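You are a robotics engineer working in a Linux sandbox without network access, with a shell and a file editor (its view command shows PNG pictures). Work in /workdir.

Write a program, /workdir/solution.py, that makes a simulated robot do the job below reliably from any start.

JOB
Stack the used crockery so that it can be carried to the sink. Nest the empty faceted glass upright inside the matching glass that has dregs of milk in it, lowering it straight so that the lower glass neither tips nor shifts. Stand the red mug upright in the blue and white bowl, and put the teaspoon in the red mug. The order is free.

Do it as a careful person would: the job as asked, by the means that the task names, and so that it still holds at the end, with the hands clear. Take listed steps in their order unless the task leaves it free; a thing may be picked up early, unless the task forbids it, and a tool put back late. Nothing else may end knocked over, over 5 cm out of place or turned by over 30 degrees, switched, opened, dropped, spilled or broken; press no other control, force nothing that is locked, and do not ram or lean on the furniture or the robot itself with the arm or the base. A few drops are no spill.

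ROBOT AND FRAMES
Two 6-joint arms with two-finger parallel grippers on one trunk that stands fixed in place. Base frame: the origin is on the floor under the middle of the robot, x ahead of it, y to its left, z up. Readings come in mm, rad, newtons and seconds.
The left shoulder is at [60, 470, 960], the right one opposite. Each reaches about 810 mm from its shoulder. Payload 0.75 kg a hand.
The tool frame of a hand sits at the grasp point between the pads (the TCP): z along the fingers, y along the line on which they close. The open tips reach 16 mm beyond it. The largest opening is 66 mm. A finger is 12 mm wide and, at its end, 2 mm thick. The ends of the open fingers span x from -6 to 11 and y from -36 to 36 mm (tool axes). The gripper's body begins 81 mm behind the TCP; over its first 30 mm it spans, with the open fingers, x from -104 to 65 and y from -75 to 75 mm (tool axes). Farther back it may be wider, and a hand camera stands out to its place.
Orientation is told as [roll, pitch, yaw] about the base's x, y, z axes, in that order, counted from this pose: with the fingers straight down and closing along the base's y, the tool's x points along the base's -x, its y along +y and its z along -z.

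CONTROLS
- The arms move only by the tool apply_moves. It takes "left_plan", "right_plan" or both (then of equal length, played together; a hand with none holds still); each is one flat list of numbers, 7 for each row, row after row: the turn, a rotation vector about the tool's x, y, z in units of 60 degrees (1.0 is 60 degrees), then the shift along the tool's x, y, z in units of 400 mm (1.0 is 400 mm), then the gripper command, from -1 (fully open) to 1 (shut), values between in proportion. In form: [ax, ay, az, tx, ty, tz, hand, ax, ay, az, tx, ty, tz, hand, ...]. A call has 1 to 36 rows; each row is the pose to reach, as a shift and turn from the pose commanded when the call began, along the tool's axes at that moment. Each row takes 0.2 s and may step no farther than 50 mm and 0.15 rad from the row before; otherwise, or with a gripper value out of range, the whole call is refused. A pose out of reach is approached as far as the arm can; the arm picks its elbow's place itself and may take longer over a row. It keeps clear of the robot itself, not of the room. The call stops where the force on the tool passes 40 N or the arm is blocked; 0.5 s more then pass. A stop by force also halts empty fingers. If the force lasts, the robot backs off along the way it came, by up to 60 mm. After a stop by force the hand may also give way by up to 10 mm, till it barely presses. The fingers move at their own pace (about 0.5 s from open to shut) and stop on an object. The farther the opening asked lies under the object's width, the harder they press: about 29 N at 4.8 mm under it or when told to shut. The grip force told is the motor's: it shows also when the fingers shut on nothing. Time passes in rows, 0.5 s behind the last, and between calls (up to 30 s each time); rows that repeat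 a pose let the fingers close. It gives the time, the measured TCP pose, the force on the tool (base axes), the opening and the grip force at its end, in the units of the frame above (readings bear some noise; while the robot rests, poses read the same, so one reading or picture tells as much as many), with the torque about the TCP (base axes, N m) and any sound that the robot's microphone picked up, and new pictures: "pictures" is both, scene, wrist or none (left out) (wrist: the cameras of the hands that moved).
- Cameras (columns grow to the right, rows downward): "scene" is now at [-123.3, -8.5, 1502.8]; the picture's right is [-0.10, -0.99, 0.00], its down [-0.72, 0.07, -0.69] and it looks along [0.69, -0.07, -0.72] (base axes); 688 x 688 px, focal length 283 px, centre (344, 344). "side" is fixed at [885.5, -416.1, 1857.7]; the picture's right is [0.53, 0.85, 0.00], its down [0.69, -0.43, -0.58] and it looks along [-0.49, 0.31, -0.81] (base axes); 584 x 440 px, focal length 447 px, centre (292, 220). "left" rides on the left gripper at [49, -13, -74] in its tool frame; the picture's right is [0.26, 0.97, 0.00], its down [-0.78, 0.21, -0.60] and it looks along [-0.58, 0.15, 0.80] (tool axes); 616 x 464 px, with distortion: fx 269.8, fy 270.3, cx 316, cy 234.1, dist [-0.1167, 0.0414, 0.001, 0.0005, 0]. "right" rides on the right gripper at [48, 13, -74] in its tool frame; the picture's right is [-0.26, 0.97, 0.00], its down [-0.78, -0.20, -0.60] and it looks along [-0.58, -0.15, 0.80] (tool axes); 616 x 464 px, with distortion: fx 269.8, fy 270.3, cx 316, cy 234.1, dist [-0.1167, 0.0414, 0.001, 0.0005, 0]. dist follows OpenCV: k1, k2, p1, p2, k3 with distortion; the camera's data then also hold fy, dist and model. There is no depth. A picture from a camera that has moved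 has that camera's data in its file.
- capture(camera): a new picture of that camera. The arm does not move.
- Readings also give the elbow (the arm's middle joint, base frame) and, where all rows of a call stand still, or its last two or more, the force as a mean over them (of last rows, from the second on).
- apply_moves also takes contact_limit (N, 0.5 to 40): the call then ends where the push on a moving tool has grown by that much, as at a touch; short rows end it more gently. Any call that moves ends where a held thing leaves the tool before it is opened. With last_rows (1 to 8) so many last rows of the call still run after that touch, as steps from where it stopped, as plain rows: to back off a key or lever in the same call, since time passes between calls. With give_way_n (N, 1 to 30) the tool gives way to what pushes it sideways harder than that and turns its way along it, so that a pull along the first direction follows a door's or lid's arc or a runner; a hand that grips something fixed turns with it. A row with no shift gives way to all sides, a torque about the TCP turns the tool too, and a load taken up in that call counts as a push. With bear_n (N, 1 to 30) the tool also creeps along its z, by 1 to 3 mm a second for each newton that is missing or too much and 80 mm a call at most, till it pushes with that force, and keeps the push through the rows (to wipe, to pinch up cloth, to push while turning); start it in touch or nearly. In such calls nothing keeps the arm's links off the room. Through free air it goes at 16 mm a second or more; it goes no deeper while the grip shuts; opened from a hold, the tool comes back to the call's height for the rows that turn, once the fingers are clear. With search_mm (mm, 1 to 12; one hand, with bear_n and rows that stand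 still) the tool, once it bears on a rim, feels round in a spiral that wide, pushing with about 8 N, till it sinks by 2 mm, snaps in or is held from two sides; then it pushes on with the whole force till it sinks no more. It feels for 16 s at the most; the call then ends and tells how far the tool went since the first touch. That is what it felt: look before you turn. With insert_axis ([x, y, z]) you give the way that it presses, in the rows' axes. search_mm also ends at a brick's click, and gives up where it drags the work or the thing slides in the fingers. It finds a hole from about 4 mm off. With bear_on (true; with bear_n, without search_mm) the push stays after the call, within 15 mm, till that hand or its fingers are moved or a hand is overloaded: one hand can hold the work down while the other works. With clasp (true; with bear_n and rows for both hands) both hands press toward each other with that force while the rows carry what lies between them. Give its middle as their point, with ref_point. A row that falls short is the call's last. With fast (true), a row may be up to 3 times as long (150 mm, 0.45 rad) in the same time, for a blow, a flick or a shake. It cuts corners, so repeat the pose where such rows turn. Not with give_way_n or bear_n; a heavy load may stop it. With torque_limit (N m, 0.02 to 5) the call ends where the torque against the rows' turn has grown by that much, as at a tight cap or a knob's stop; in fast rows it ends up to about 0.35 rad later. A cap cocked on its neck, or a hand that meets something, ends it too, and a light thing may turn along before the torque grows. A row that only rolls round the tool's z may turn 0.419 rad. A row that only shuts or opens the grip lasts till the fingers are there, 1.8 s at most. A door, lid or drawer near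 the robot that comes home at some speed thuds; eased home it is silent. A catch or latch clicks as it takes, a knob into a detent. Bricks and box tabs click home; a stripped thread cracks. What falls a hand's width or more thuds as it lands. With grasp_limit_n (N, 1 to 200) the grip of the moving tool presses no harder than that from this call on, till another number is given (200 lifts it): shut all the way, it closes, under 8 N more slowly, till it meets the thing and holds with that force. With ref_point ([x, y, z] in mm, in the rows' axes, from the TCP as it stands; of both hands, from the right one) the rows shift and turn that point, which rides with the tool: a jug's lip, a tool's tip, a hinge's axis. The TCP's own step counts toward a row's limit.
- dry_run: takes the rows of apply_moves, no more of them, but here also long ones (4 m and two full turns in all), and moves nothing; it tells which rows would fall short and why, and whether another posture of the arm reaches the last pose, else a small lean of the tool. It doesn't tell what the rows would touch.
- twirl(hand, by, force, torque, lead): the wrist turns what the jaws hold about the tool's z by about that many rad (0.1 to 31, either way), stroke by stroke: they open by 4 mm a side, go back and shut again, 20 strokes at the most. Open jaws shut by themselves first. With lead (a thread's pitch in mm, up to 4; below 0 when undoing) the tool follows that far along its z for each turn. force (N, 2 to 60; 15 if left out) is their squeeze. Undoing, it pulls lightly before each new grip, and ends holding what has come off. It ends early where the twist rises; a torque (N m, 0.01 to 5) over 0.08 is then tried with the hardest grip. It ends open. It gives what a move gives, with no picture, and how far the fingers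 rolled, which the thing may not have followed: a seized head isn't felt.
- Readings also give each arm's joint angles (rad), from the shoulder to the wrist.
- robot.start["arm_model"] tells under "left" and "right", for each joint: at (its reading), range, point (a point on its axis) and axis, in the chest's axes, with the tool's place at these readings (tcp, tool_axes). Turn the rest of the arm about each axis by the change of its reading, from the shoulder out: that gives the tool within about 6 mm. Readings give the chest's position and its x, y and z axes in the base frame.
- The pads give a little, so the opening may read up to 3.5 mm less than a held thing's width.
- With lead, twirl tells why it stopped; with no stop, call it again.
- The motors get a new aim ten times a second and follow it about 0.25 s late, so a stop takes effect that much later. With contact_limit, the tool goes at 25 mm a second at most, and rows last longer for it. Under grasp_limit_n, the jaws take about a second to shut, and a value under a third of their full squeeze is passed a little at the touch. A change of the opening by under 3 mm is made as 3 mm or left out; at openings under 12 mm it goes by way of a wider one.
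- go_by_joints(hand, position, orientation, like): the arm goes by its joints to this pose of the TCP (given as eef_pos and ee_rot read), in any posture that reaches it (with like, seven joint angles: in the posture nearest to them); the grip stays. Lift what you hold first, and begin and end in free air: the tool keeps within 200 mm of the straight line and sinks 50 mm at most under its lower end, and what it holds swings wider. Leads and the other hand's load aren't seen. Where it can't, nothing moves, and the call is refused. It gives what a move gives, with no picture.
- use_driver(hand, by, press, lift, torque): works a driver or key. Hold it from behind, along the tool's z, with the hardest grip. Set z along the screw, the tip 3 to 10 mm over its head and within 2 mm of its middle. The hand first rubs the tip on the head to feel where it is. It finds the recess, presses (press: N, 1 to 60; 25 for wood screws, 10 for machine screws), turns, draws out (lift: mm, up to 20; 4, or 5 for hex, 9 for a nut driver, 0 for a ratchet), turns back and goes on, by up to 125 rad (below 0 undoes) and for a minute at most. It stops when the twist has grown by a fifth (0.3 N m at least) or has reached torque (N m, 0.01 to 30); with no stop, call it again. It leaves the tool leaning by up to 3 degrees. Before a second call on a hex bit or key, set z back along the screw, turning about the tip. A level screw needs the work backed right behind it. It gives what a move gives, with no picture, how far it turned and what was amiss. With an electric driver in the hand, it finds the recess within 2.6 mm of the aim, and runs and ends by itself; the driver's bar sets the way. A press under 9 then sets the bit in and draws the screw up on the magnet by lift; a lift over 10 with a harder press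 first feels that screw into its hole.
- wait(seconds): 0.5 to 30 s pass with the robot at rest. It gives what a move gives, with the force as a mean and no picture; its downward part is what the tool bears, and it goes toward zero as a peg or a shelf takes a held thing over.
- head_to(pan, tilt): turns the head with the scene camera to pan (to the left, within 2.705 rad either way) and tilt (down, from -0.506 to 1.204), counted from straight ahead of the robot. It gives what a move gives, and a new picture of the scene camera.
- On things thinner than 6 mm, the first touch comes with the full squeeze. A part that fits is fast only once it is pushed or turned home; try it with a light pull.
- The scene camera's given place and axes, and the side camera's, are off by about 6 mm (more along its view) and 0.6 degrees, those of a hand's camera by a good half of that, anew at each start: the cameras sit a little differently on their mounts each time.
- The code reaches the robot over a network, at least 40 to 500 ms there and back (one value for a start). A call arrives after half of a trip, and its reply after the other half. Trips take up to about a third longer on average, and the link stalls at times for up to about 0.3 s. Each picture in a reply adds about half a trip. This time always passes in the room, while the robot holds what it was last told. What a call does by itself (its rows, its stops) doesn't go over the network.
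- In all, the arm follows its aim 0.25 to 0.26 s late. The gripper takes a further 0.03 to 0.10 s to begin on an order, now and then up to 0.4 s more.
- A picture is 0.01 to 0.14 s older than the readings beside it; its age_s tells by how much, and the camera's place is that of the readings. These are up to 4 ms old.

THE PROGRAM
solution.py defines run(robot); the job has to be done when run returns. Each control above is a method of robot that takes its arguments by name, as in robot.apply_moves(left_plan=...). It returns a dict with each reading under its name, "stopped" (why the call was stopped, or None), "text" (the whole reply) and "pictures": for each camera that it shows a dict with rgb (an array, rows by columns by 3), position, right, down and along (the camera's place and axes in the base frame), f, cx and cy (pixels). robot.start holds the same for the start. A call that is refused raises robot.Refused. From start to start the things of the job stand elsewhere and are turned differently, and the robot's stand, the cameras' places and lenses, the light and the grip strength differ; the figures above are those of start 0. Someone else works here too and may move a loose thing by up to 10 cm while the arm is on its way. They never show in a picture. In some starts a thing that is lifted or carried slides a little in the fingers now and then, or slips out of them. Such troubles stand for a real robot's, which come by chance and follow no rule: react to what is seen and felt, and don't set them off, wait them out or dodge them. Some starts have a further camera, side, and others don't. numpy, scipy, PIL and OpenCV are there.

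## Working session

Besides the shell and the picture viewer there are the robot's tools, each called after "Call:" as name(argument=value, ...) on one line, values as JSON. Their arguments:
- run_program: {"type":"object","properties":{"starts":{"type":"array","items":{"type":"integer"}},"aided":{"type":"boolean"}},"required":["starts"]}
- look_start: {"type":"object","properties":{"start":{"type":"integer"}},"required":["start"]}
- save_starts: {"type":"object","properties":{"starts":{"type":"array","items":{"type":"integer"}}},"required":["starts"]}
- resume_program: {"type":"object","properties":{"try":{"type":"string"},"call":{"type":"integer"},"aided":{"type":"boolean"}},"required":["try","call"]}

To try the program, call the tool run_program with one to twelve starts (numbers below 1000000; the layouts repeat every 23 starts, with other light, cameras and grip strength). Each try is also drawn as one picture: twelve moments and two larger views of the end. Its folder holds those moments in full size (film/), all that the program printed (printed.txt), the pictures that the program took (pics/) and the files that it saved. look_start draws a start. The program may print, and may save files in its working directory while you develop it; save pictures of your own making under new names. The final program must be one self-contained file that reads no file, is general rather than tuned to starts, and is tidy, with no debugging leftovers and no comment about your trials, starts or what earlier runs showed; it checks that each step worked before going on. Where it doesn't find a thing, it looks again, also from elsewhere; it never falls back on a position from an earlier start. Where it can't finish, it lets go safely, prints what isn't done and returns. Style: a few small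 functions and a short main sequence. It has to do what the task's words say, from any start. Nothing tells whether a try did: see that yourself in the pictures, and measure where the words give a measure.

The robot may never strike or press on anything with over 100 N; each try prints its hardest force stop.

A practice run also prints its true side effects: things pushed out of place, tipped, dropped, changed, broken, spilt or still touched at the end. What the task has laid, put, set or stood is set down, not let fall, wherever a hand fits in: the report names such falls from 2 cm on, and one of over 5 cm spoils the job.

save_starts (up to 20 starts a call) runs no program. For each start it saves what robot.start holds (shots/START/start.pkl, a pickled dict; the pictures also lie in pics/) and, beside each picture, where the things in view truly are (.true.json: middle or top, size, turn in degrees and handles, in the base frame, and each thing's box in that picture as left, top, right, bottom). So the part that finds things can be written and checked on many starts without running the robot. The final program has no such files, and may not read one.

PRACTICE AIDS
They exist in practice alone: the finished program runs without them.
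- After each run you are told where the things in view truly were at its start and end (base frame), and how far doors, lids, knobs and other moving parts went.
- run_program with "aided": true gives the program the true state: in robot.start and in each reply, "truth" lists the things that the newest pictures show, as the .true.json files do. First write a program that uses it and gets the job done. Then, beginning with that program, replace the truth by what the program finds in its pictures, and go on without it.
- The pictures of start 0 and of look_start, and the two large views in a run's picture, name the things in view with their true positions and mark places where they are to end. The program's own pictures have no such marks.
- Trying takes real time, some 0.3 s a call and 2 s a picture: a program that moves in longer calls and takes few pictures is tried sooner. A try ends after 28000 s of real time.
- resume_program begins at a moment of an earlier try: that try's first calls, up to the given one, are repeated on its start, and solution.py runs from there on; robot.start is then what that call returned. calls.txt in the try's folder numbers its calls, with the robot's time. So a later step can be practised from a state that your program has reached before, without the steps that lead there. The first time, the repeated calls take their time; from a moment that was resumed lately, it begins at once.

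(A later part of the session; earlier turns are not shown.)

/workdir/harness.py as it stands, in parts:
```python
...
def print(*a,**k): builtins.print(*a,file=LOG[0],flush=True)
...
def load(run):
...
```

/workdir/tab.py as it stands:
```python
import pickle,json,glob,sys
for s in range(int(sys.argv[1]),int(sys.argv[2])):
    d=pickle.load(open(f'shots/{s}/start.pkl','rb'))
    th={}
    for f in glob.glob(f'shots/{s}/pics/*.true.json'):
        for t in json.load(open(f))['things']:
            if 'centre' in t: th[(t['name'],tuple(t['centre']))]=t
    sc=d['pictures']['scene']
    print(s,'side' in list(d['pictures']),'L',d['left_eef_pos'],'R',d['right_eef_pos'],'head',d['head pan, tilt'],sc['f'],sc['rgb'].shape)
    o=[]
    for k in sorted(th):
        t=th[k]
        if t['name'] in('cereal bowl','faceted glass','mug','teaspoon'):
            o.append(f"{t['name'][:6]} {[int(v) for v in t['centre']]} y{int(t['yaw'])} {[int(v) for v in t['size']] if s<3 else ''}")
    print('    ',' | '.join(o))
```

```bash
cd /workdir && sed -n 720,1050p solution.py
```

```text
                   @ turn_x(aside * DEG) @ pose((-3.5, 0, -16)))

    def seats(self, target):
        """Poses with the tip on the mug's floor, so steep that the fingers are over its mouth too."""
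        return np.concatenate([pose(carry(target.pose, -UP * 45)) @ turns(15) @ pose((11, 0, -44))
                               @ turn_y(pitch * DEG) @ pose((-70, 0, -9)) for pitch in (80, 74)])

    def is_in(self, view, target):
        """Whether the view shows sharp edges in the mug's mouth, besides the edge of its floor."""
        mouth, eye = level_grid((0, 0), 40, 0, 1.0), carry(inv(target.pose), view.camera[:3, 3])
        floor = norm((eye + (mouth - eye) * (1 + MUG_FLOOR.depth / eye[2]))[..., :2], axis=-1)
        grey = view.sample(carry(target.pose, mouth))
        sharp = abs(cv2.GaussianBlur(grey, (0, 0), 1) - cv2.GaussianBlur(grey, (0, 0), 2)) > 0.045
        return sharp[(norm(mouth, axis=-1) < 31) & (abs(floor - MUG_FLOOR.radius) > 8)].mean() > 0.045


# ---------------------------------------------------------------- hands

WIDE_OPEN, AJAR = 66.0, 28.0
APPROACH = 28.0
CLEAR_OF_ALL = COUNTER + 160
SAG = np.array([0.0, 0.014, -0.002, 0.0, 0.003, 0.0])
SLACK = np.array([0.002, 0.015, 0.006, 0.0025, 0.0035, 0.003])


class Hand:
    """One arm. Its moves take true poses and allow for the slack that friction gives the joints."""

    def __init__(self, robot, side, edge):
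        self.robot, self.side, self.reply = robot, side, robot.start
        self.aim, self.opening, self.sag = self.read, WIDE_OPEN, SAG
        self.load = self.hold = None
        self.open_pictures = [robot.start["pictures"][side]]
        self.told_mount = inv(self.read) @ View(self.open_pictures[0]).camera
        self.survey = Survey(side, self.told_mount, edge)

    @property
    def read(self):
        T = pose(self.reply[self.side + "_eef_pos"])
        T[:3, :3] = Rotation.from_euler("xyz", self.reply[self.side + "_ee_rot"]).as_matrix()
        return T @ FINGERS_DOWN

    @property
    def joints(self):
        return inverse(self.side, self.read)

    @property
    def tool(self):
        return self.survey.tool(self.joints)

    @property
    def gap(self):
        return self.reply[self.side + "_finger_gap"]

    def room(self, T):
        """How far the tightest joint stays from the end of its working range at this pose."""
        joints = self.survey.joints(T)
        return np.minimum(joints - JOINT_LOW, JOINT_HIGH - joints).min(-1)

    def turning(self, start, end):
        """The most that any joint turns between these poses."""
        return abs(self.survey.joints(end) - self.survey.joints(start)).max(-1)

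    def within_reach(self, T):
        """The pose, drawn level toward the shoulder as far as the arm's length asks for."""
        x, y, z = wrist(self.side, T).T
        excess = np.maximum(1 - np.sqrt(np.maximum(WRIST_REACH ** 2 - z * z, 0)) / np.hypot(x, y), 0)
        return poses_at(np.transpose(-excess * np.array([x, y, 0 * z]))) @ T

    def send(self, aims):
        """Command these poses in turn, and check that the arm got through them and kept its load."""
        path = [self.aim]
        for aim in aims:
            start, change = path[-1], difference(aim, path[-1])
            count = int(max(norm(change[:3]) / 45, norm(change[3:]) / 0.145)) + 1
            path += [nudged(start, change * (i + 1) / count) for i in range(count)]
        for first in range(1, len(path), 36):
            rows = inv(self.aim) @ np.array(path[first:first + 36])
            plan = [np.r_[turn_of(row) / (60 * DEG), row[:3, 3] / 400, 1 - 2 * self.opening / WIDE_OPEN]
                    for row in rows]
            try:
                self.reply = self.robot.apply_moves(**{self.side + "_plan": np.ravel(plan).tolist()})
            except self.robot.Refused as refusal:
                raise Trouble(f"the {self.side} arm refuses a move: {refusal}") from None
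            self.aim, hitch = self.aim @ rows[-1], self.reply["stopped"]
            if hitch:
                self.aim = self.read
            elif "out of reach" in self.reply["text"]:  # The call ends at the row that falls short.
                self.aim, hitch = forward(self.side, self.joints - self.sag), "fell short of a pose"
            if self.load and not self.load.gaps[0] < self.gap < self.load.gaps[1]:
                lost, self.load, self.sag = self.load, None, SAG
                lost.pose = pose((*(self.tool @ self.hold)[:2, 3], COUNTER + lost.height))
                raise Trouble(f"the {lost.name} is not between the fingers")
            if hitch:
                raise Trouble(f"the {self.side} arm {hitch}")

    def trailing(self, lag, start, end):
        """How far the joints trail their aim after going from start to end, given how far they did before."""
        weight = np.array([0, 0.03 * end[1], 0, 0, 0, 0])
        return np.clip(lag - 20 * (end - start), self.sag - SLACK, self.sag + SLACK + weight)

    def follow(self, path):
        """Go through these true poses, aiming each joint ahead by as much as it will trail."""
        start = last = self.joints
        lag, aims = last - inverse(self.side, self.aim), []
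        for joints in np.minimum([self.survey.joints(T) for T in path], JOINT_HIGH + 0.06):
            lag = self.trailing(lag, last, joints)
            aims += [forward(self.side, q - lag) for q in ([joints] if aims else [last, joints])]
            last = joints
        self.send(aims + aims[-1:])
        self.sag = self.sag + 0.7 * (abs(last - start) > 0.002) * np.clip(self.joints - last, -0.02, 0.02)

    def lowest(self, T):
        """The height of the lowest point of the load, or else of the fingertips, at this pose."""
        points = carry(self.hold, self.load.outline()) if self.load else [(0, 0, 16)]
        return carry(T, points)[:, 2].min()

    def at_height(self, T, floor):
        return self.within_reach(raised(T, floor - self.lowest(T)))

    def lifted(self, T, floor):
        return self.at_height(T, max(floor, self.lowest(T)))

    def arc(self, target):
        """The tool poses from here to the target if all joints turn evenly."""
        start, end = self.joints, self.survey.joints(target)
        count = int(max(abs(end - start).sum() / 0.14, norm((target - self.tool)[:3, 3]) / 25)) + 1
        return [self.survey.tool(joints) for joints in np.linspace(start, end, count + 1)]

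    def route(self, target):
        """That arc, bent so that the load goes straight and leans no more than at its ends."""
        arc = self.arc(target)
        for T, between in zip(arc, np.linspace(arc[0], target, len(arc))):
            T = pose(turn=np.cross(T[:3, :3] @ between[2, :3], UP)) @ T
            yield pose(((between - T) @ self.hold)[:3, 3]) @ T

    def swing(self, target):
        """Move along the arc to a pose, but never lower than at the lower end."""
        target = self.within_reach(target)
        floor = min(self.lowest(self.tool), self.lowest(target))
        self.follow([self.lifted(T, floor) for T in self.arc(target)[1:]])

    def slide(self, target, step=12.0):
        """Move in a straight line, by so many mm a row."""
        start = self.tool
        change = difference(target, start)
        count = int(max(norm(change[:3]) / step, norm(change[3:]) / 0.05)) + 1
        self.follow([nudged(start, change * (i + 1) / count) for i in range(count)])

    def settle(self, target):
        """Slide to a pose in free air, and correct what is left over."""
        for _ in range(3):
            self.slide(target)
            if norm(difference(target, self.tool) * (1, 1, 0.5, 80, 80, 40)) < 1.3:
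                break

    def lower(self, target):
        """Go straight down toward a pose in ever shorter moves till the hand is borne and stays
        behind, and stop pressing; gives the height over that pose at which it ends."""
        def joints_at(height):
            return self.survey.joints(raised(target, height))

        def aim_at(*heights):
            self.send([forward(self.side, joints_at(height) - lag) for height in heights])
            return (self.tool - target)[2, 3]

        self.slide(raised(self.tool, -6), 3)
        lag, pressed = self.joints - inverse(self.side, self.aim), -6
        height = left = (self.tool - target)[2, 3]
        while left > 1.5 and pressed < (4 if self.load and left < 25 else 7):
            step = np.clip(left / 4.5, 3, 8)
            lag = self.trailing(lag, joints_at(height), joints_at(height - step))
            height -= step
            sunk = left - (left := aim_at(height + step / 2, height, height))
            pressed = 0 if sunk > step / 2 else pressed + step - sunk
        return aim_at(height + pressed) if pressed > 2 else left

    def grip(self, opening):
        self.opening = opening
        self.send([self.aim] * 3)

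    def let_go(self):
        self.load, self.sag = None, SAG
        self.grip(AJAR)

    def look(self):
        """Take a picture: empty, the hand learns from it where it is, else how it holds its load."""
        picture = self.robot.capture(camera=self.side)["pictures"][self.side]
        if self.opening == WIDE_OPEN and len(self.open_pictures) < 4:
            self.open_pictures.append(picture)
            self.survey.mount = calibrate_mount(self.open_pictures, self.told_mount)
        view = hand_view(picture, self.tool, self.survey.mount, self.gap)
        if self.load is None:
            self.survey.add(view, self.joints)
            return view
        if (hold := self.load.measure_held(view, self.tool, self.hold, self.gap)) is None:
            raise Trouble(f"the {self.load.name} does not show in the hand")
        self.hold = hold
        if self.load.opaque:
            view.hide(carry(self.tool @ hold, self.load.outline()))
        return view

    def lookout(self, point, distance, spin=0.0, toward=None):
        """The steepest pose within easy reach from which the fingers point at this point; given a
        heading, one that slants toward that, if the arm can take it."""
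        def easiest(bearing, least_tilt):
            return max((pose(point) @ turn_z(bearing) @ FINGERS_DOWN @ turn_y(-tilt * DEG) @ turn_z(spin)
                        @ pose(-UP * distance) for tilt in range(least_tilt, 56, 5)),
                       key=lambda T: min(self.room(T), 0.15))

        if toward is None or self.room(best := easiest(toward, 35)) < -0.15:
            best = easiest(heading(point - shoulder(self.side)), 0)
        return self.lifted(best, CLEAR_OF_ALL)

    def park(self):
        home = pose(shoulder(self.side) + (230, 0, 210)) @ FINGERS_DOWN
        if norm(difference(home, self.tool) * (1, 1, 1, 200, 200, 200)) > 50:
            self.swing(home)

    def calibrate(self):
        """Look at the counter from several poses till the pictures fit together."""
        for ahead, aside, distance, spin in ((90, 90, 230, 0), (120, 110, 190, 0.3), (130, 90, 190, -0.6),
                                             (150, 150, 200, 0), (160, 200, 180, 0.5), (120, 180, 220, 0)):
            y = shoulder(self.side)[1]
            self.swing(self.lookout(np.array([self.survey.edge + ahead, y - np.sign(y) * aside, COUNTER]),
                                    distance, spin))
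            self.look()
            if len(self.survey.matches) > 1:
                return True
        raise Trouble(f"the {self.side} camera cannot make out the counter")


# ---------------------------------------------------------------- planning

HAND_BALLS = np.array([(3.5, side * y, z, radius) for side in (1, -1) for y, z, radius in
                       ((20, -10, 10), (25, -30, 17), (29, -50, 24), (55, -85, 28))]
                      + [(0, 0, -85, 28), (49, 0, -80, 22), (-50, 0, -110, 35), (-85, 0, -112, 33),
                         (0, 0, -150, 45), (0, 0, -200, 45)])
TOO_TIGHT = 10.0  # The cost of a pose that is taken only where there is no other way.


def offsets(points, things):
    """How far each point lies beside and above each of the upright posts that enclose the things."""
    apart = points[..., None, :] - np.concatenate([carry(thing.pose, thing.posts[:, :3]) for thing in things])
    radii = np.concatenate([thing.posts[:, 3] for thing in things])
    return np.hypot(apart[..., 0], apart[..., 1]) - radii, apart[..., 2]


def clearance(points, things):
    """How far each point is from the nearest of the things."""
    return np.hypot(*np.maximum(offsets(points, things), 0)).min(-1)


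def headroom(balls, T, things, margin, spare=0):
    """How far balls that ride on a pose have to rise to pass over the counter, and with so much to
    spare over all things within a margin."""
    points, radii = carry(T, balls[:, :3]), balls[:, 3:]
    aside, above = offsets(points, things)
    return (radii - np.where(aside < radii + margin, above - spare, points[:, 2:] - COUNTER)).max()


def as_balls(points):
    return np.c_[points, np.zeros(len(points))]


def before_mouth(T):
    """The pose of a toppled vessel moved toward its mouth: the fingers cannot come down on it as it is."""
    return T @ pose(UP * APPROACH) if is_askew(T) else T


def hover_height(thing, goal, others):
    """From how far over a goal a thing has to come down straight."""
    return 14 + headroom(as_balls(thing.outline()), goal, others, 10)


def pose_costs(hand, poses, others, rise=0):
    """How awkward it is for the hand to come down by this rise to each pose; infinite if it cannot."""
    room = np.min([hand.room(poses), hand.room(raised(poses, max(rise, APPROACH))),
                   hand.room(hand.within_reach(raised(poses, 110))) + 0.1], 0)
    balls = HAND_BALLS[:, :3] @ poses[:, :3, :3].swapaxes(1, 2) + poses[:, None, :3, 3]
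    gap = (np.minimum(clearance(balls, others), balls[..., 2] - COUNTER + 5) - HAND_BALLS[:, 3]).min(1)
    cost = np.interp(room, (-0.12, 0.1, 0.3), (5, 0.8, 0)) + np.maximum(20 - gap, 0) / 10
    return np.where((room < -0.12) | (gap < 0), np.inf, cost + TOO_TIGHT * ((room < 0.03) | (gap < 4)))


def way_to(hand, goal, others):
    """The tool poses that bring the load over a goal: low over the counter till something stands near
    its way, and from there so high that it passes even if it slides down in the fingers."""
    balls = np.r_[HAND_BALLS, as_balls(carry(hand.hold, hand.load.outline()))]
    path, floor = [hand.tool], hand.lowest(hand.tool)
    for T in hand.route(goal @ inv(hand.hold)):
        reached = hand.at_height(T, floor)
        margin = min(12 + 0.3 * norm(((reached - path[0]) @ hand.hold)[:2, 3]), 50)
        needed = 22 + floor + headroom(balls, reached, others, margin, spare=20)
        while floor < needed - 2:
            floor = min(floor + 25, needed)
            path.append(hand.at_height(path[-1], floor))
        path.append(hand.at_height(T, floor))


def best_goal(hand, goals, others):
    """The pose among these to which the hand brings its load most easily, with no joint turning over."""
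    tools = goals @ inv(hand.hold)
    costs = pose_costs(hand, tools, others, hover_height(hand.load, goals[0], others))
    costs += 0.2 * hand.turning(hand.tool, tools)
    for goal in goals[np.argsort(costs)[:np.isfinite(costs).sum()]]:
        way = way_to(hand, goal, others)
        if hand.turning(way[:-1], way[1:]).max() < 1.5:
            return goal
    raise Trouble(f"the {hand.side} hand cannot bring the {hand.load.name} where it is to go")


def plan(kitchen, thing, target):
    """The hand and grasp for a thing, and if it has to be taken anew on its way, the stopovers for that.
    A grasp counts for less each time it is tried, and a flat one holds only for a short way."""
    others, seats = kitchen.others(thing), thing.seats(target)
    ways = [(hand, grasp, cost) for hand in kitchen.hands for cost, grasp in thing.grasps(hand.side)]
    attitudes = np.array([[grasp[:3, :3]] for _, grasp, _ in ways])
    tries = sum(norm(attitudes - old[:3, :3], axis=(2, 3)) < 0.45 for old in kitchen.tried[thing])
    flat = attitudes[..., 2, 2] > -np.cos(46 * DEG)

    def costs(poses, rise=0):
        return np.array([cost / 2 + pose_costs(hand, poses @ grasp, others, rise) for hand, grasp, cost in ways])

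    take = costs(np.array([thing.pose, before_mouth(thing.pose)])).max(1, keepdims=True) + tries ** 2
    leave = costs(seats, hover_height(thing, seats[0], others)).min(1, keepdims=True) + TOO_TIGHT * flat
    if (direct := take + leave).min() >= TOO_TIGHT and len(places := kitchen.free_places(thing)):
        stop, distance = costs(places), norm((places - thing.pose)[:, :2, 3], axis=1)
        turning = np.array([hand.turning(thing.pose @ grasp, places @ grasp) for hand, grasp, _ in ways])
        relayed = take + stop + (distance + 40 * turning) / np.where(flat, 50, 200) + (stop + leave).min(0)
```

```bash
cd /workdir && sed -n 1050,1330p solution.py
```

```text
        relayed = take + stop + (distance + 40 * turning) / np.where(flat, 50, 200) + (stop + leave).min(0)
        if relayed.min() < direct.min():
            best = relayed.min(1).argmin()
            return *ways[best][:2], places[relayed[best] < relayed.min() + 0.5]
    if direct.min() == np.inf:
        raise Trouble(f"no hand can take the {thing.name} where it stands")
    return *ways[direct.argmin()][:2], None


# ---------------------------------------------------------------- the job

class Kitchen:
    """The hands, and what is known of the counter and the things on it."""

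    def __init__(self, robot, things):
        self.robot, self.things, self.tried = robot, things, {thing: [] for thing in things}
        self.edge = find_edge(View(robot.head_to(pan=0.0, tilt=0.8)["pictures"]["scene"]))
        self.hands = [Hand(robot, side, self.edge) for side in ("left", "right")]

    def others(self, thing):
        return [other for other in self.things if other is not thing and other.pose is not None]

    def hand_near(self, point, liked=None):
        """The hand to look at a point with; the other one gets out of its way."""
        nearest = min(self.hands, key=lambda hand: norm(point - shoulder(hand.side)))
        hand = liked if liked and norm(point - shoulder(liked.side)) < 700 else nearest
        self.make_way_for(hand)
        return hand

    def make_way_for(self, hand):
        for other in self.hands:
            if other is not hand:
                other.park()

    def overview(self):
        """The head camera's view, with the empty hands out of its way."""
        self.make_way_for(next((hand for hand in self.hands if hand.load), None))
        return View(self.robot.capture(camera="scene")["pictures"]["scene"])

    def spot(self, view, thing):
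        """Poses along the counter at which this view may show a thing, the likeliest first."""
        for other in self.others(thing) if isinstance(thing, Spoon) else ():
            view.hide(carry(other.pose, other.outline() * 1.2))
        middle = np.array([self.edge + thing.strip / 2, 0, COUNTER + thing.height])
        return thing.candidates(view, middle, (thing.strip / 2, 600))[:3]

    def get_bearings(self):
        """Spot all things roughly, and have each hand learn its true geometry."""
        view = self.overview()
        for thing in self.things:
            thing.pose = next(iter(self.spot(view, thing)), None)
        return all(hand.calibrate() for hand in self.hands)

    def guesses(self, thing):
        """Points round which to look for a thing: its last place, then ever less likely ones."""
        if thing.pose is not None:
            yield thing.pose[:3, 3]
        yield from (T[:3, 3] for T in self.spot(self.overview(), thing))
        for ahead, y in itertools.product(range(70, thing.strip - 80, 140), range(-500, 501, 200)):
            yield np.array([self.edge + ahead, y, COUNTER + thing.height])

    def free_places(self, thing):
        """Poses in which a thing could stand on the counter, well clear of the others."""
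        points = level_grid((self.edge + 130, 0), (80, 400), COUNTER + thing.height, 40)
        places = (poses_at(points.reshape(-1, 1, 3)) @ turns(30)).reshape(-1, 4, 4)
        outlines = np.array([carry(T, thing.outline()) for T in places])
        on_strip = (abs(outlines[..., 0] - self.edge - 130) < 105).all(1)
        return places[on_strip & (clearance(outlines, self.others(thing)).min(1) > 30)]


def refind(view, thing, doubt=STANDING):
    """Whether the view shows a thing close to where it was, and if so, take its exact pose."""
    if (found := thing.measure(view, thing.pose, doubt)) is not None:
        thing.pose = found
    return found is not None


def locate(kitchen, thing, liked):
    """Find a thing with an empty hand's camera and measure it from close by; gives that hand and its view."""
    for guess, spin in zip(kitchen.guesses(thing), itertools.cycle((0, 0.7, 0, -0.7))):
        hand = kitchen.hand_near(guess, liked)
        hand.swing(hand.lookout(guess, 200, spin))
        wide = hand.look()
        for near in thing.candidates(wide, guess, 130)[:3]:
            near = thing.measure(wide, near)
            if near is None or near[0, 3] > kitchen.edge + thing.strip or not thing.looks_right(wide, near):
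                continue
            hand.swing(hand.lookout(near[:3, 3], 130, 1.2 if hand.side == "right" else -1.2))
            close = hand.look()
            if (found := thing.measure(close, near)) is not None:
                thing.pose = thing.turned([wide, close], found)
                return hand, close
    if isinstance(thing, Vessel) and thing.pose is not None:
        return locate_toppled(kitchen, thing, liked)
    raise Trouble(f"the {thing.name} is nowhere to be seen")


def locate_toppled(kitchen, vessel, liked):
    """The same for a vessel that may have toppled near its last place. It is looked at from all
    sides, and if its mouth shows from none, it is turned round for the next try."""
    point = np.r_[vessel.pose[:2, 3], COUNTER]
    hands = sorted(kitchen.hands, key=lambda hand: hand is not liked)
    for liked, bearing in itertools.product(hands, (0, 1.3, -1.3, np.pi)):
        hand = kitchen.hand_near(point, liked)
        hand.swing(hand.lookout(point, 220, toward=heading(point - shoulder(hand.side)) + bearing))
        wide = hand.look()
        for near in vessel.askew_candidates(wide, point)[:3]:
            near = vessel.measure(wide, near)
            if near is None or clearance(near[:3, 3], kitchen.others(vessel)) < 5:
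                continue
            hand.swing(hand.lookout(near[:3, 3] - UP * 20, 160, toward=heading(-near[:, 2])))
            close = hand.look()
            if (found := vessel.measure(close, near)) is not None:
                vessel.pose = vessel.turned([wide, close], found)
                return hand, close
    hand = kitchen.hand_near(point)
    hand.swing(hand.lookout(point, 220))
    if vessel.opaque and (axis := vessel.lying_axis(hand.look(), point)) is not None:
        swivel(kitchen, vessel, axis)
        raise Trouble(f"the {vessel.name} lay with its mouth out of reach")
    raise Trouble(f"the {vessel.name} is nowhere to be seen")


def swivel(kitchen, vessel, axis):
    """Turn the far end of a lying vessel toward the robot, with the open fingers astride it."""
    middle, along = axis[:3, 3], heading(axis[:, 0])
    hand = kitchen.hand_near(middle)
    steep = hand.lookout(middle, 30)
    aside = np.arctan(np.tan(along - heading(middle - shoulder(hand.side) / 2)))
    half_turn = np.copysign(np.pi, aside)
    spins = (heading(steep[:, 0]) - along) % half_turn - np.linspace(0, 1.1 * half_turn - aside, 35)
    way = pose(middle, turn_of(steep)) @ [turn_z(spin) @ pose((-3.5, 0, -30)) for spin in spins.clip(-2.9, 2.9)]
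    if np.isinf(pose_costs(hand, way, kitchen.others(vessel))).any():
        raise Trouble(f"there is no room to turn the {vessel.name}")
    hand.swing(hand.lifted(way[0], CLEAR_OF_ALL))
    hand.settle(raised(way[0], 35))
    if hand.lower(way[0]) < 15:
        hand.follow(raised(way, -10))
    hand.slide(hand.lifted(hand.tool, CLEAR_OF_ALL))
    vessel.pose = pose((*middle[:2], COUNTER + vessel.height))


def come_down_on(hand, thing, grasp):
    """Bring the fingers down round a thing while watching it; gives how far they stay short of the grasp."""
    for move, height in ((hand.swing, 95), (hand.slide, 50)):
        move(hand.within_reach(raised(thing.pose @ grasp, height)))
        if not refind(hand.look(), thing, CLOSE_BY):
            raise Trouble(f"the {thing.name} is no longer where it was")
    hand.grip(AJAR)
    hand.settle(raised(thing.pose @ grasp, APPROACH))
    return hand.lower(raised(thing.pose @ grasp, -thing.sink)) - thing.sink


def reach_into(hand, vessel, grasp):
    """The same for a toppled vessel, to whose rim the fingers come from before its mouth."""
    before = before_mouth(vessel.pose) @ grasp
    hand.swing(hand.lifted(before, CLEAR_OF_ALL))
    hand.grip(AJAR)
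    hand.settle(raised(before, APPROACH))
    if hand.lower(before) > 6:
        raise Trouble(f"something stands in the way to the {vessel.name}")
    hand.settle(vessel.pose @ grasp)
    return (inv(vessel.pose) @ hand.tool - grasp)[2, 3]


def pick_up(hand, thing, grasp):
    """Take a thing, and see that it comes along."""
    short = (reach_into if is_askew(thing.pose) else come_down_on)(hand, thing, grasp)
    if short > 8:
        raise Trouble(f"the fingers do not get round the {thing.name}")
    hand.grip(0)
    hand.load, hand.hold = thing, inv(raised(grasp, short))
    hand.slide(raised(hand.tool, 15), 3)
    hand.look()


def carry_to(kitchen, hand, goal):
    hand.follow(way_to(hand, goal, kitchen.others(hand.load))[1:])


def hover(kitchen, hand, goals):
    """Bring the load over the easiest of these goals, anew if it slides in the fingers on the way;
    gives that goal and the view from there."""
    for _ in range(3):
        hold, goal = hand.hold, best_goal(hand, goals, kitchen.others(hand.load))
        carry_to(kitchen, hand, goal)
        view = hand.look()
        if norm(turn_of(hand.hold @ inv(hold))) < 3 * DEG:
            return goal, view
    raise Trouble(f"the {hand.load.name} keeps sliding in the fingers")


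def set_down(kitchen, hand, goal, leeway):
    """Lower the load straight till it is borne, let go if that is at about the goal, and withdraw."""
    thing, target = hand.load, goal @ inv(hand.hold)
    hand.settle(hand.within_reach(raised(target, hover_height(thing, goal, kitchen.others(thing)))))
    if hand.lower(raised(target, -thing.depth)) - thing.depth > leeway:
        raise Trouble(f"the {thing.name} does not come to rest where it should")
    thing.pose = goal
    withdraw(hand)


def withdraw(hand):
    hand.let_go()
    hand.slide(raised(hand.tool, 25), 5)
    hand.slide(hand.lifted(hand.tool, CLEAR_OF_ALL))
    hand.grip(WIDE_OPEN)


def put(kitchen, thing, target):
    """Put a thing into its target, or at least nearer to it; tells whether it is in."""
    recover(kitchen)
    saw_target, view = locate(kitchen, target, None)
    if is_askew(target.pose):
        raise Trouble(f"the {target.name} does not stand upright")
    if thing.is_in(view, target):
        return True
    saw_thing, _ = locate(kitchen, thing, saw_target)
    hand, grasp, stopovers = plan(kitchen, thing, target)
    if hand is not saw_target and stopovers is None:
        _, view = locate(kitchen, target, hand)
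    if hand is not saw_thing:
        locate(kitchen, thing, hand)
    kitchen.make_way_for(hand)
    kitchen.tried[thing].append(grasp)
    pick_up(hand, thing, grasp)
    if stopovers is not None:
        set_down(kitchen, hand, hover(kitchen, hand, stopovers)[0], thing.leeway)
        return False
    refind(view, target)  # The hand has since learnt better from where it took that view.
    seat, view = hover(kitchen, hand, thing.seats(target))
    if target.has_moved(view):
        raise Trouble(f"the {target.name} is no longer where it was")
    set_down(kitchen, hand, seat, thing.leeway)
    hand.swing(hand.lookout(target.pose[:3, 3], 160))
    refind(view := hand.look(), target)
    return thing.is_in(view, target)


def recover(kitchen):
    """After trouble, put back what is still held and bring the hands clear."""
    for hand in kitchen.hands:
        if thing := hand.load:
            carry_to(kitchen, hand, thing.pose)
            set_down(kitchen, hand, thing.pose, 35)
        if hand.opening < WIDE_OPEN or hand.lowest(hand.tool) < CLEAR_OF_ALL - 10:
            withdraw(hand)


def step_back(kitchen):
    recover(kitchen)
    kitchen.make_way_for(None)
    return True


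def persist(tries, step, *arguments):
    """Repeat a step till it tells that it worked; tells whether it did."""
    for _ in range(tries):
        try:
            if step(*arguments):
                return True
        except (Trouble, ValueError) as trouble:  # A fit to a useless picture raises the latter.
            print(f"Trouble: {trouble}.")
    return False


def run(robot):
    glass = Vessel("empty glass", (GLASS_RIM, GLASS_LEDGE, GLASS_FLOOR), (90, 117), pinch=21, depth=-3, lying=78)
    milk_glass = Vessel("glass with milk", (GLASS_RIM, GLASS_LEDGE), (90,), milk=True)
    mug = Vessel("red mug", (MUG_RIM, MUG_FLOOR), (95, 109), tint=RED, handle=True, pinch=27, depth=14)
    bowl = Vessel("bowl", (BOWL_RIM,), (68,), tint=BLUE)
    spoon = Spoon()
    kitchen = Kitchen(robot, [bowl, mug, milk_glass, glass, spoon])
    persist(2, kitchen.get_bearings)
    for thing, target in ((glass, milk_glass), (mug, bowl), (spoon, mug)):
        if not persist(7, put, kitchen, thing, target):
            print(f"Not done: the {thing.name} is not in the {target.name}.")
    if not persist(3, step_back, kitchen):
        print("Not done: the hands are not clear.")
```

```bash
cd /workdir; ls runs | tail -30; ls runs/039_start213 runs/039_start213/film; cat runs/039_start213/printed.txt; sed -n 1,80p runs/039_start213/calls.txt | cut -c1-200
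```

```text
034_start4
034_start6
034_start9
035_start96
036_start1
036_start12
036_start5
037_start1
038_start1
039_start212
039_start213
039_start214
039_start215
039_start216
039_start217
039_start218
039_start219
039_start220
039_start221
039_start222
039_start223
040_start214
041_start214
042_start12
042_start4
042_start5
043_start4
043_start5
044_start4
044_start5
runs/039_start213:
calls.txt
film
film.png
pics
printed.txt
solution.py

runs/039_start213/film:
00_0s.png
01_48s.png
02_91s.png
03_160s.png
04_273s.png
05_424s.png
06_666s.png
07_829s.png
08_992s.png
09_1217s.png
10_1506s.png
11_1791s.png
Trouble: the empty glass is not between the fingers.
Trouble: the empty glass is nowhere to be seen.
Trouble: the empty glass is nowhere to be seen.
Trouble: the empty glass is nowhere to be seen.
Trouble: the empty glass is nowhere to be seen.
Trouble: the empty glass is nowhere to be seen.
Trouble: the empty glass is nowhere to be seen.
Not done: the empty glass is not in the glass with milk.
1 1.2 s head_to
2 1.6 s capture
3 12.5 s apply_moves
4 12.7 s capture
5 15.0 s apply_moves
6 15.2 s capture
7 18.6 s apply_moves
8 18.8 s capture
9 22.8 s apply_moves
10 23.1 s capture
11 25.4 s apply_moves
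12 25.5 s capture
13 29.1 s apply_moves
14 29.3 s capture
15 34.4 s apply_moves
16 37.3 s apply_moves
17 37.5 s capture
18 42.3 s apply_moves
19 42.5 s capture
20 47.6 s apply_moves
21 47.8 s capture
22 52.5 s apply_moves
23 52.7 s capture
24 56.5 s apply_moves
25 56.7 s capture
26 59.5 s apply_moves
27 59.7 s capture
28 62.0 s apply_moves
29 63.5 s apply_moves
30 64.8 s apply_moves
31 66.1 s apply_moves
32 67.8 s apply_moves
33 69.1 s apply_moves
34 70.4 s apply_moves
35 71.7 s apply_moves
36 73.0 s apply_moves
37 74.3 s apply_moves
38 75.6 s apply_moves
39 76.9 s apply_moves
40 78.4 s apply_moves
41 80.7 s apply_moves
42 80.9 s capture
43 85.9 s apply_moves
44 87.4 s apply_moves
45 89.7 s apply_moves
46 91.0 s apply_moves
47 93.3 s apply_moves
48 98.8 s apply_moves
49 99.0 s capture
50 104.2 s apply_moves
51 104.5 s capture
52 109.4 s apply_moves
53 109.6 s capture
54 114.3 s apply_moves
55 114.5 s capture
56 120.0 s apply_moves
57 120.2 s capture
58 125.6 s apply_moves
59 129.7 s apply_moves
60 129.9 s capture
61 135.4 s apply_moves
62 135.7 s capture
63 142.3 s apply_moves
64 142.5 s capture
65 147.9 s apply_moves
66 148.1 s capture
67 153.9 s apply_moves
68 154.1 s capture
69 159.9 s apply_moves
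70 160.1 s capture
71 168.4 s apply_moves
72 171.5 s apply_moves
73 171.7 s capture
74 176.7 s apply_moves
75 176.9 s capture
76 181.7 s apply_moves
77 184.8 s apply_moves
78 185.0 s capture
79 190.1 s apply_moves
80 190.3 s capture
```

```bash
cd /workdir && cat t87.py; cat ed.py; cat dev_cradle.py; cat dev_solution.py
```

```text
import glob,os,builtins,sys
from harness import *
import core, core_039
from multiprocessing import Pool
def mk(M): return M.Vessel("red mug", (M.MUG_RIM, M.MUG_FLOOR), (95, 109), tint=M.RED, handle=True, pinch=27, depth=14)
def one(n):
    V=load(n);seen=set();out=[]
    for kind,name,k,near,T in V.calls:
        if kind=='measure' and name=='red mug' and T is not None and core.is_askew(near) and k not in seen:
            seen.add(k);v=V[k]
            if k-1 in seen:
                r=[mk(M).measure(v,near) for M in (core_039,core)];tag='close'
            else:
                p=np.r_[core.carry(T,(0,0,-45))[:2]+(12,-9),920];tag='wide'
                r=[next((x for c in mk(M).askew_candidates(v,p)[:3] if (x:=mk(M).measure(v,c)) is not None),None) for M in (core_039,core)]
            out.append(f'{n} v{k} {tag} run {T[:3,3]} {np.arccos(T[2,2])/DEG:.0f} | '+' | '.join('None' if x is None else f'{(x-T)[:3,3]} {np.arccos(x[2,2])/DEG:.0f}' for x in r))
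    return out
names=[os.path.basename(d) for d in sorted(glob.glob('runs/*')) if int(os.path.basename(d)[:3]) in (21,25,32,33,34,35,36,44) and os.path.exists(d+'/log.pkl')]
with Pool(4) as P:
    for o in P.imap(one,names):
        for l in o: builtins.print(l)
def sub(p,a,b):
    s=open(p).read();assert s.count(a)==1,(p,a,s.count(a));open(p,'w').write(s.replace(a,b))
A,B,C,D,E,F,G=['/workdir/src/'+n+'.py' for n in('a_geom','b_view','c_find','d_things','e_hand','f_plan','g_job')]
import sys; sys.path.insert(0,'/workdir')
import harness, core
from core import *
def lay(kitchen, thing, target, rng):
    locate(kitchen, target, None); locate(kitchen, thing, None)
    others = kitchen.others(thing); p0 = thing.pose
    ways = [(h, g) for h in kitchen.hands for c, g in thing.grasps(h.side) ]
    ways = [(h, g) for h, g in ways if pose_costs(h, (p0 @ g)[None], others)[0] < 10 and h.side == 'left']
    best = []
    for _ in range(200):
        roll = np.pi + rng.choice([-1, 1]) * rng.uniform(40, 80) * DEG
        T = pose((*target.pose[:2,3], COUNTER + 62)) @ turn_z(rng.uniform(1.3, 4.4)) @ turn_y(88 * DEG) @ pose((0, 0, 47.5)) @ turn_z(roll)
        for h, g in ways:
            c = pose_costs(h, np.array([T @ g, before_mouth(T) @ g]), others).max()
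            if c < 10: best.append((c + max(0, 1 - h.survey.joints(T @ g)[4]) * 3, T, h, g))
    if not best: harness.print('LAY impossible'); raise SystemExit
    c, T, hand, g = min(best, key=lambda b: b[0])
    locate(kitchen, thing, hand); kitchen.make_way_for(hand)
    pick_up(hand, thing, g); hand.slide(raised(hand.tool, 90)); hover(kitchen, hand, T[None])
    hand.settle(raised(T @ inv(hand.hold), 40)); hand.lower(raised(T @ inv(hand.hold), -8))
    hand.let_go(); hand.slide(pose(T[:3,2] * 35) @ hand.tool, 5); withdraw(hand)
    thing.pose = pose((*(carry(T, (0,0,-45))[:2] + rng.normal(size=2) * 15), COUNTER + thing.height))
    harness.print('LAID', c, thing.name, T[:3,3], 'mouth', round(heading(T[:,2]) / DEG))
    if AWAY(rng):
        middle = carry(T, (0, 0, -47.5)); along = heading(T[:,2]); steep = hand.lookout(middle, 30)
        s0 = (heading(steep[:, 0]) - along) % np.pi
        for s0, s1 in ((s0 - np.pi, s0 + 0.4), (s0, s0 - 3.5)):
            way = pose(middle, turn_of(steep)) @ [turn_z(s) @ pose((-3.5, 0, -30)) for s in np.linspace(s0, s1, 35).clip(-2.8, 2.8)]
            if abs(s0) < 2.8 and np.isfinite(pose_costs(hand, way, others)).all(): break
        hand.swing(hand.lifted(way[0], CLEAR_OF_ALL)); hand.settle(raised(way[0], 35))
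        left = hand.lower(way[0])
        if left < 15: hand.follow(raised(way, -10))
        hand.slide(hand.lifted(hand.tool, CLEAR_OF_ALL))
        kitchen.robot.capture(camera='left')
        harness.print('TURNED AWAY', left, [(t['centre'], t['yaw'], t['tilt']) for t in kitchen.robot.now if t['name'] in ('mug', 'cereal bowl')])
    return True
AWAY = lambda rng: True
def job(robot):
    glass = Vessel("empty glass", (GLASS_RIM, GLASS_LEDGE, GLASS_FLOOR), (90, 117), pinch=21, depth=-3, lying=78)
    milk_glass = Vessel("glass with milk", (GLASS_RIM, GLASS_LEDGE), (90,), milk=True)
    mug = Vessel("red mug", (MUG_RIM, MUG_FLOOR), (95, 109), tint=RED, handle=True, pinch=27, depth=14)
    bowl = Vessel("bowl", (BOWL_RIM,), (68,), tint=BLUE)
    kitchen = Kitchen(robot, [bowl, mug, milk_glass, glass, Spoon()])
    persist(2, kitchen.get_bearings)
    rng = np.random.default_rng(int(robot.start['pictures']['scene']['rgb'].sum()))
    G = Kitchen.guesses
    persist(4, put, kitchen, mug, bowl)
    try:
        if not persist(1, lay, kitchen, mug, bowl, rng): return
    except SystemExit: return
    Kitchen.guesses = lambda k, t: itertools.islice(G(k, t), 2)
    if not persist(4, put, kitchen, mug, bowl): core.print('NOT DONE')
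    persist(3, step_back, kitchen)
run = harness.wrap(job)
import sys; sys.path.insert(0,'/workdir')
import harness, core
run = harness.wrap(core.run)
```

View /workdir/runs/039_start213/film.png

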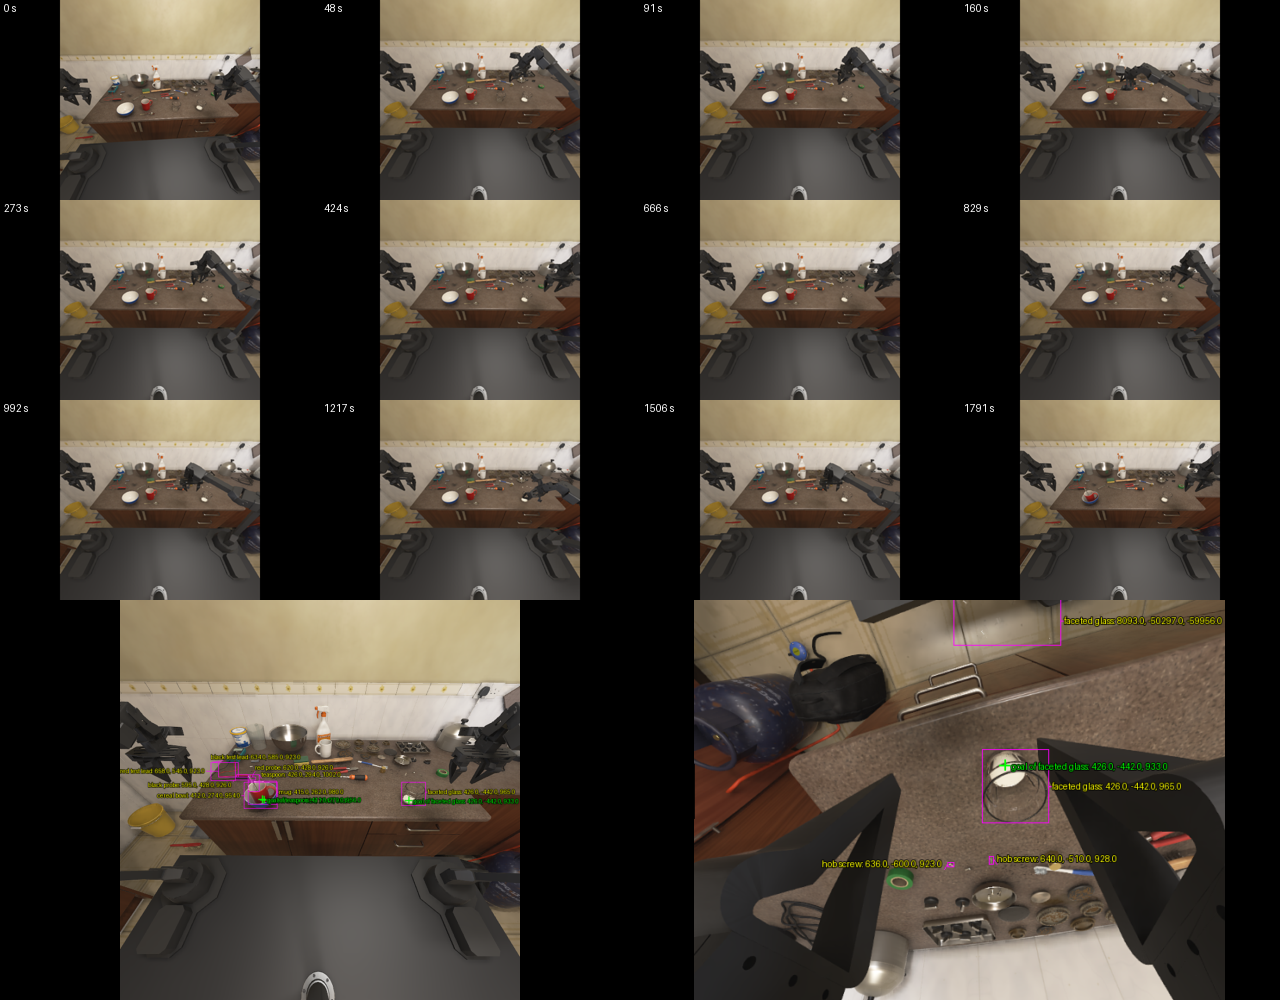

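```bash
cd /workdir && cat harness.py; ls runs/039_start213/pics | head -40; ls runs/039_start214/pics | wc -l; cat runs/039_start214/printed.txt
```

```text
import pickle,sys,numpy as np,traceback,time,cv2
np.set_printoptions(suppress=True,precision=1,linewidth=220)
import core
DEG=core.DEG
import builtins
LOG=[None]
def print(*a,**k): builtins.print(*a,file=LOG[0],flush=True)
class Wrap:
    def __init__(s,robot):
        s._r=robot;s.log=[];s.start=robot.start;s.Refused=robot.Refused;s.last=robot.start;s.n=0;s.tr={};s.pic=None;s.t=0;s.note(robot.start)
    def note(s,r):
        s.t=r.get('time',s.t)
        for n in set(t['name'] for t in r.get('truth',[])): s.tr[n]=sorted([t for t in r['truth'] if t['name']==n and 'centre' in t],key=lambda t:-t['centre'][1])
        s.now=[t for t in r.get('truth',[]) if t['name'] in NAMES.values()]
    def __getattr__(s,n):
        f=getattr(s._r,n)
        def g(**k):
            r=f(**k);s.n+=1;s.last=r;s.note(r)
            s.log.append((s.n,n,{a:np.float32(b) if 'plan' in a else b for a,b in k.items()},{a:b for a,b in r.items() if a not in('pictures','text')}))
            if r.get('pictures'): s.pic=list(r['pictures'].values())[0]
            if r.get('stopped'): print('   STOP',s.n,r['stopped'][:200])
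            for l in r['text'].split('\n'):
                if 'sound' in l or 'heard' in l: print('   SOUND',s.n,l)
            return r
        return g
NAMES={'empty glass':'faceted glass','glass with milk':'faceted glass','red mug':'mug','bowl':'cereal bowl','teaspoon':'teaspoon'}
def centre(t):
    c=np.array(t['centre'],float)
    if t['name']=='mug': c[:2]-=19*np.array([np.cos(t['yaw']*DEG),np.sin(t['yaw']*DEG)])
    c[2]+=t['size'][2]/2*(-1 if t['name']=='teaspoon' else 1);return c
def desc(T): return 'None' if T is None else f'{T[:3,3]} yaw {core.heading(T[:,0])/DEG:.0f} tilt {np.arccos(min(1,T[2,2]))/DEG:.1f}'
def moved_stat(th,v):
    ring,level=(core.MILK,core.MILK_LEVEL) if th.milk else (th.ring,th.pose[2,3])
    c=np.clip(ring.contrast(v,core.poses_at(core.level_grid(th.pose[:2,3],6,level,1))[:,:,None],core.spokes(90)),-.3,1)
    s=np.nansum(.2-c,-1);i=np.unravel_index(s.argmin(),s.shape)
    return f'sum {s.min():.1f} seen {np.isfinite(c[i]).sum()} at {np.array(i)-6}'
def wrap(fn):
    def run(robot):
        LOG[0]=open('log.txt','w');core.print=lambda *a:(print(*a),builtins.print(f'c{w.n}',*a))
        w=Wrap(robot);views=[];calls=[];t0=time.time()
        def tru(thing,T):
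            ts=[t for t in w.now if t['name']==NAMES[thing.name]]
            if not ts or T is None: return ''
            t=min(ts,key=lambda t:core.norm(centre(t)-T[:3,3]));return f'| err {T[:3,3]-centre(t)} true yaw {t["yaw"]} tilt {t["tilt"]}'
        def patch(o,n,after=None,before=None):
            f=getattr(o,n)
            def g(*a,**k):
                if before: before(*a,**k)
                r=f(*a,**k)
                if after: after(r,*a,**k)
                return r
            setattr(o,n,g)
        def hv(v,pic,tool,mount,gap):
            v.k=len(views);views.append(dict(pic={**pic,'rgb':cv2.imencode('.jpg',pic['rgb'],[cv2.IMWRITE_JPEG_QUALITY,97,cv2.IMWRITE_JPEG_SAMPLING_FACTOR,cv2.IMWRITE_JPEG_SAMPLING_FACTOR_444])[1]},tool=tool,mount=mount,gap=gap,truth=w.now,call=w.n))
        patch(core,'hand_view',hv)
        last={}
        patch(core,'fit_rim',lambda r,*a:last.update(a=r[1]))
        patch(core,'sharpness',lambda r,*a:last.update(a=r[r.sum(1).argmax()].min()))
        for cls in(core.Vessel,core.Spoon):
            def after(r,th,v,near,*a):
                calls.append(('measure',th.name,v.k,near,r))
                print(f' v{v.k} c{w.n} {th.name}: a={last.get("a",0):.2f}',desc(r),'' if r is None else f'd {(r-near)[:3,3]}',tru(th,r if r is not None else near))
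            patch(cls,'measure',after)
            def after(r,th,v,tool,hold,gap):
                T=None if r is None else tool@r
                calls.append(('held',th.name,v.k,tool@hold,T))
                print(f' v{v.k} c{w.n} HELD {th.name}: a={last.get("a",0):.2f}',desc(T),'' if r is None else f'hold {r[:3,3]} chg {core.difference(r,hold)*(1,1,1,57,57,57)}',tru(th,T if r is not None else tool@hold))
            patch(cls,'measure_held',after)
            patch(cls,'turned',lambda r,th,*a:print('  located',th.name,desc(r),tru(th,r)))
            patch(cls,'is_in',lambda r,th,*a:print(f'  IS_IN v{a[0].k}',th.name,r,round(float(last.get('a',0)),2),desc(th.pose),r and [(t['name'][:5],*map(int,t['centre']),t['tilt']) for t in w.now]))
        steps=[]
        low={}
        def sent(r,h,aims):
            if 'T' in low:
                d=core.difference(h.tool,low['T']);steps.append(f'{(h.aim-low["T"])[2,3]:.0f}:{d[2]:.1f}/{h.reply[h.side+"_contact_force"][2]:.0f}');low['d']=d
        patch(core.Hand,'send',sent)
        def lowered(r,h,T): print(f'   lower c{w.n} left {r:.1f} gap {h.gap} off',low['d'][:2],' '.join(steps[:1]+['..']+steps[1:][-6:]));low.clear()
        patch(core.Hand,'lower',lowered,before=lambda h,T:(steps.clear(),low.update(T=T)))
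        patch(core.Hand,'settle',lambda r,h,T:core.norm(core.difference(h.tool,T)*(1,1,.5,80,80,40))>2 and print(f'   settle c{w.n} off',core.difference(h.tool,T)*(1,1,1,57,57,57)))
        patch(core.Hand,'calibrate',lambda r,h:print('calib',h.side,len(h.survey.views),h.survey.errors[:6]/DEG,(h.survey.mount-h.told_mount)[:3,3]))
        patch(core.Hand,'let_go',before=lambda h:print('  let go',h.gap,h.load and desc(h.tool@h.hold)))
        patch(core,'carry_to',lambda r,k,h,g:print(f'  carried c{w.n} t{w.t:.0f} lowest',round(h.lowest(h.tool)-920),'off',(h.tool@h.hold-g)[:2,3],h.joints))
        patch(core,'plan',lambda r,k,th,t:print(f'PLAN t{w.t:.0f}',th.name,r[0].side,'tilt',round(np.arcsin(r[1][2,0])/DEG),r[0].survey.joints(th.pose@r[1]),'relay' if r[2] is not None else '',r[0].survey.errors[:6]/DEG,r[0].survey.errors[6:9],len(r[0].survey.matches)))
        patch(core.Vessel,'has_moved',lambda r,th,v:(calls.append(('moved',th.name,v.k,th.pose,None)),print(f'  MOVED? v{v.k}',th.name,r,moved_stat(th,v))))
        if hasattr(core,'swivel'):
            patch(core.Vessel,'lying_axis',lambda r,th,v,m:print(f' v{v.k} c{w.n} AXIS',th.name,r is not None and (r[:3,3],round(core.heading(r[:,0])/DEG)),getattr(th,'debug',''),[(t['centre'],t['yaw'],t['tilt']) for t in w.now if t['name']=='mug']))
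            patch(core,'swivel',lambda r,k,th,a:(w.capture(camera=k.hand_near(a[:3,3]).side),print(f'SWIVEL c{w.n}',th.name,[(t['centre'],t['yaw'],t['tilt']) for t in w.now if t['name']=='mug'])))
        patch(core.Kitchen,'spot',lambda r,k,v,th:print('overview',th.name,[T[:2,3].round() for T in r]))
        try: fn(w)
        finally:
            print('END t',w.t,'calls',w.n,'real',round(time.time()-t0))
            pickle.dump(dict(views=views,calls=calls,moves=w.log),open('log.pkl','wb'))
    return run
__all__=[n for n in dir() if n!='print' and n[0]!='_']+['load','sheet','label','ortho']
def load(run):
    import glob
    D=pickle.load(open((glob.glob(f'/workdir/runs/{run}/log.pkl') or glob.glob(f'/workdir/runs/{run}*/log.pkl'))[0],'rb'))
    class L:
        calls=D['calls'];moves=D.get('moves');raw=D['views']
        def __len__(s): return len(D['views'])
        def __getitem__(s,k):
            d=D['views'][k];pic={**d['pic'],'rgb':cv2.imdecode(d['pic']['rgb'],1)}
            v=core.hand_view(pic,d['tool'],d['mount'],d['gap']);v.rgb=pic['rgb'];v.tool=d['tool'];v.truth=d['truth'];v.gap=d['gap'];v.k=k;return v
    return L()
def sheet(ims,path='/workdir/v/a.png',n=3,size=None):
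    ims=[np.ascontiguousarray(np.clip(i,0,255).astype(np.uint8)) for i in ims]
    size=size or ims[0].shape[1::-1]
    ims=[cv2.resize(i,size,interpolation=cv2.INTER_AREA if i.shape[1]>size[0] else cv2.INTER_CUBIC) for i in ims]
    while len(ims)%n: ims.append(ims[0]*0)
    cv2.imwrite(path,np.vstack([np.hstack(ims[i:i+n]) for i in range(0,len(ims),n)])[:,:,::-1])
def label(im,t):
    im=np.ascontiguousarray(np.clip(im,0,255).astype(np.uint8));cv2.putText(im,str(t),(8,24),0,.8,(255,255,0),2);return im
def ortho(v,P): return np.nan_to_num(np.exp(v.sample(P,np.eye(3)))-10)
000_left.json
000_left.png
000_right.json
000_right.png
000_scene.json
000_scene.png
000_side.json
000_side.png
001_scene.json
001_scene.png
002_scene.json
002_scene.png
005_left.json
005_left.png
007_left.json
007_left.png
010_left.json
010_left.png
012_right.json
012_right.png
015_right.json
015_right.png
017_right.json
017_right.png
021_right.json
021_right.png
024_right.json
024_right.png
027_right.json
027_right.png
029_right.json
029_right.png
032_right.json
032_right.png
035_right.json
035_right.png
054_right.json
054_right.png
064_right.json
064_right.png
686
Trouble: the red mug is not between the fingers.
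Trouble: the red mug is not between the fingers.
Trouble: the red mug lay with its mouth out of reach.
Trouble: the red mug lay with its mouth out of reach.
Trouble: the red mug lay with its mouth out of reach.
Trouble: the red mug lay with its mouth out of reach.
Not done: the red mug is not in the bowl.
Trouble: the red mug lay with its mouth out of reach.
Trouble: the red mug lay with its mouth out of reach.
Trouble: the red mug lay with its mouth out of reach.
Trouble: the red mug lay with its mouth out of reach.
Trouble: the red mug lay with its mouth out of reach.
Trouble: the red mug lay with its mouth out of reach.
Trouble: the red mug lay with its mouth out of reach.
Not done: the teaspoon is not in the red mug.
```

```bash
cd /workdir && ls runs/039_start213/pics | sed -n 40,60p; python3 - <<'E'
import json,glob,cv2,numpy as np
fs=['027_right','029_right','032_right','035_right','054_right','064_right']
ims=[]
for f in fs:
    d=json.load(open(f'runs/039_start213/pics/{f}.json'));print(f,{k:d[k] for k in d if k in('position','along')})
    ims.append(cv2.resize(cv2.imread(f'runs/039_start213/pics/{f}.png'),(462,348)))
cv2.imwrite('v/a.png',np.vstack([np.hstack(ims[:3]),np.hstack(ims[3:])]))
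E
python3 tab.py 2>/dev/null | head -30
```

```text
064_right.png
067_right.json
067_right.png
069_right.json
069_right.png
072_scene.json
072_scene.png
074_left.json
074_left.png
078_right.json
078_right.png
081_right.json
081_right.png
083_right.json
083_right.png
086_right.json
086_right.png
088_right.json
088_right.png
091_right.json
091_right.png
027_right {'position': [311.5, -267.7, 1251.9], 'along': [0.7576, 0.3492, -0.5515]}
029_right {'position': [356.2, -181.6, 1213.6], 'along': [0.5189, -0.3426, -0.7831]}
032_right {'position': [381.7, -160.5, 1178.7], 'along': [-0.0109, -0.5762, -0.8172]}
035_right {'position': [384.3, -160.7, 1132.0], 'along': [-0.0156, -0.5762, -0.8172]}
054_right {'position': [384.3, -160.6, 1090.9], 'along': [-0.0233, -0.5834, -0.8119]}
064_right {'position': [325.3, -436.9, 1271.9], 'along': [0.7303, -0.0936, -0.6767]}
```

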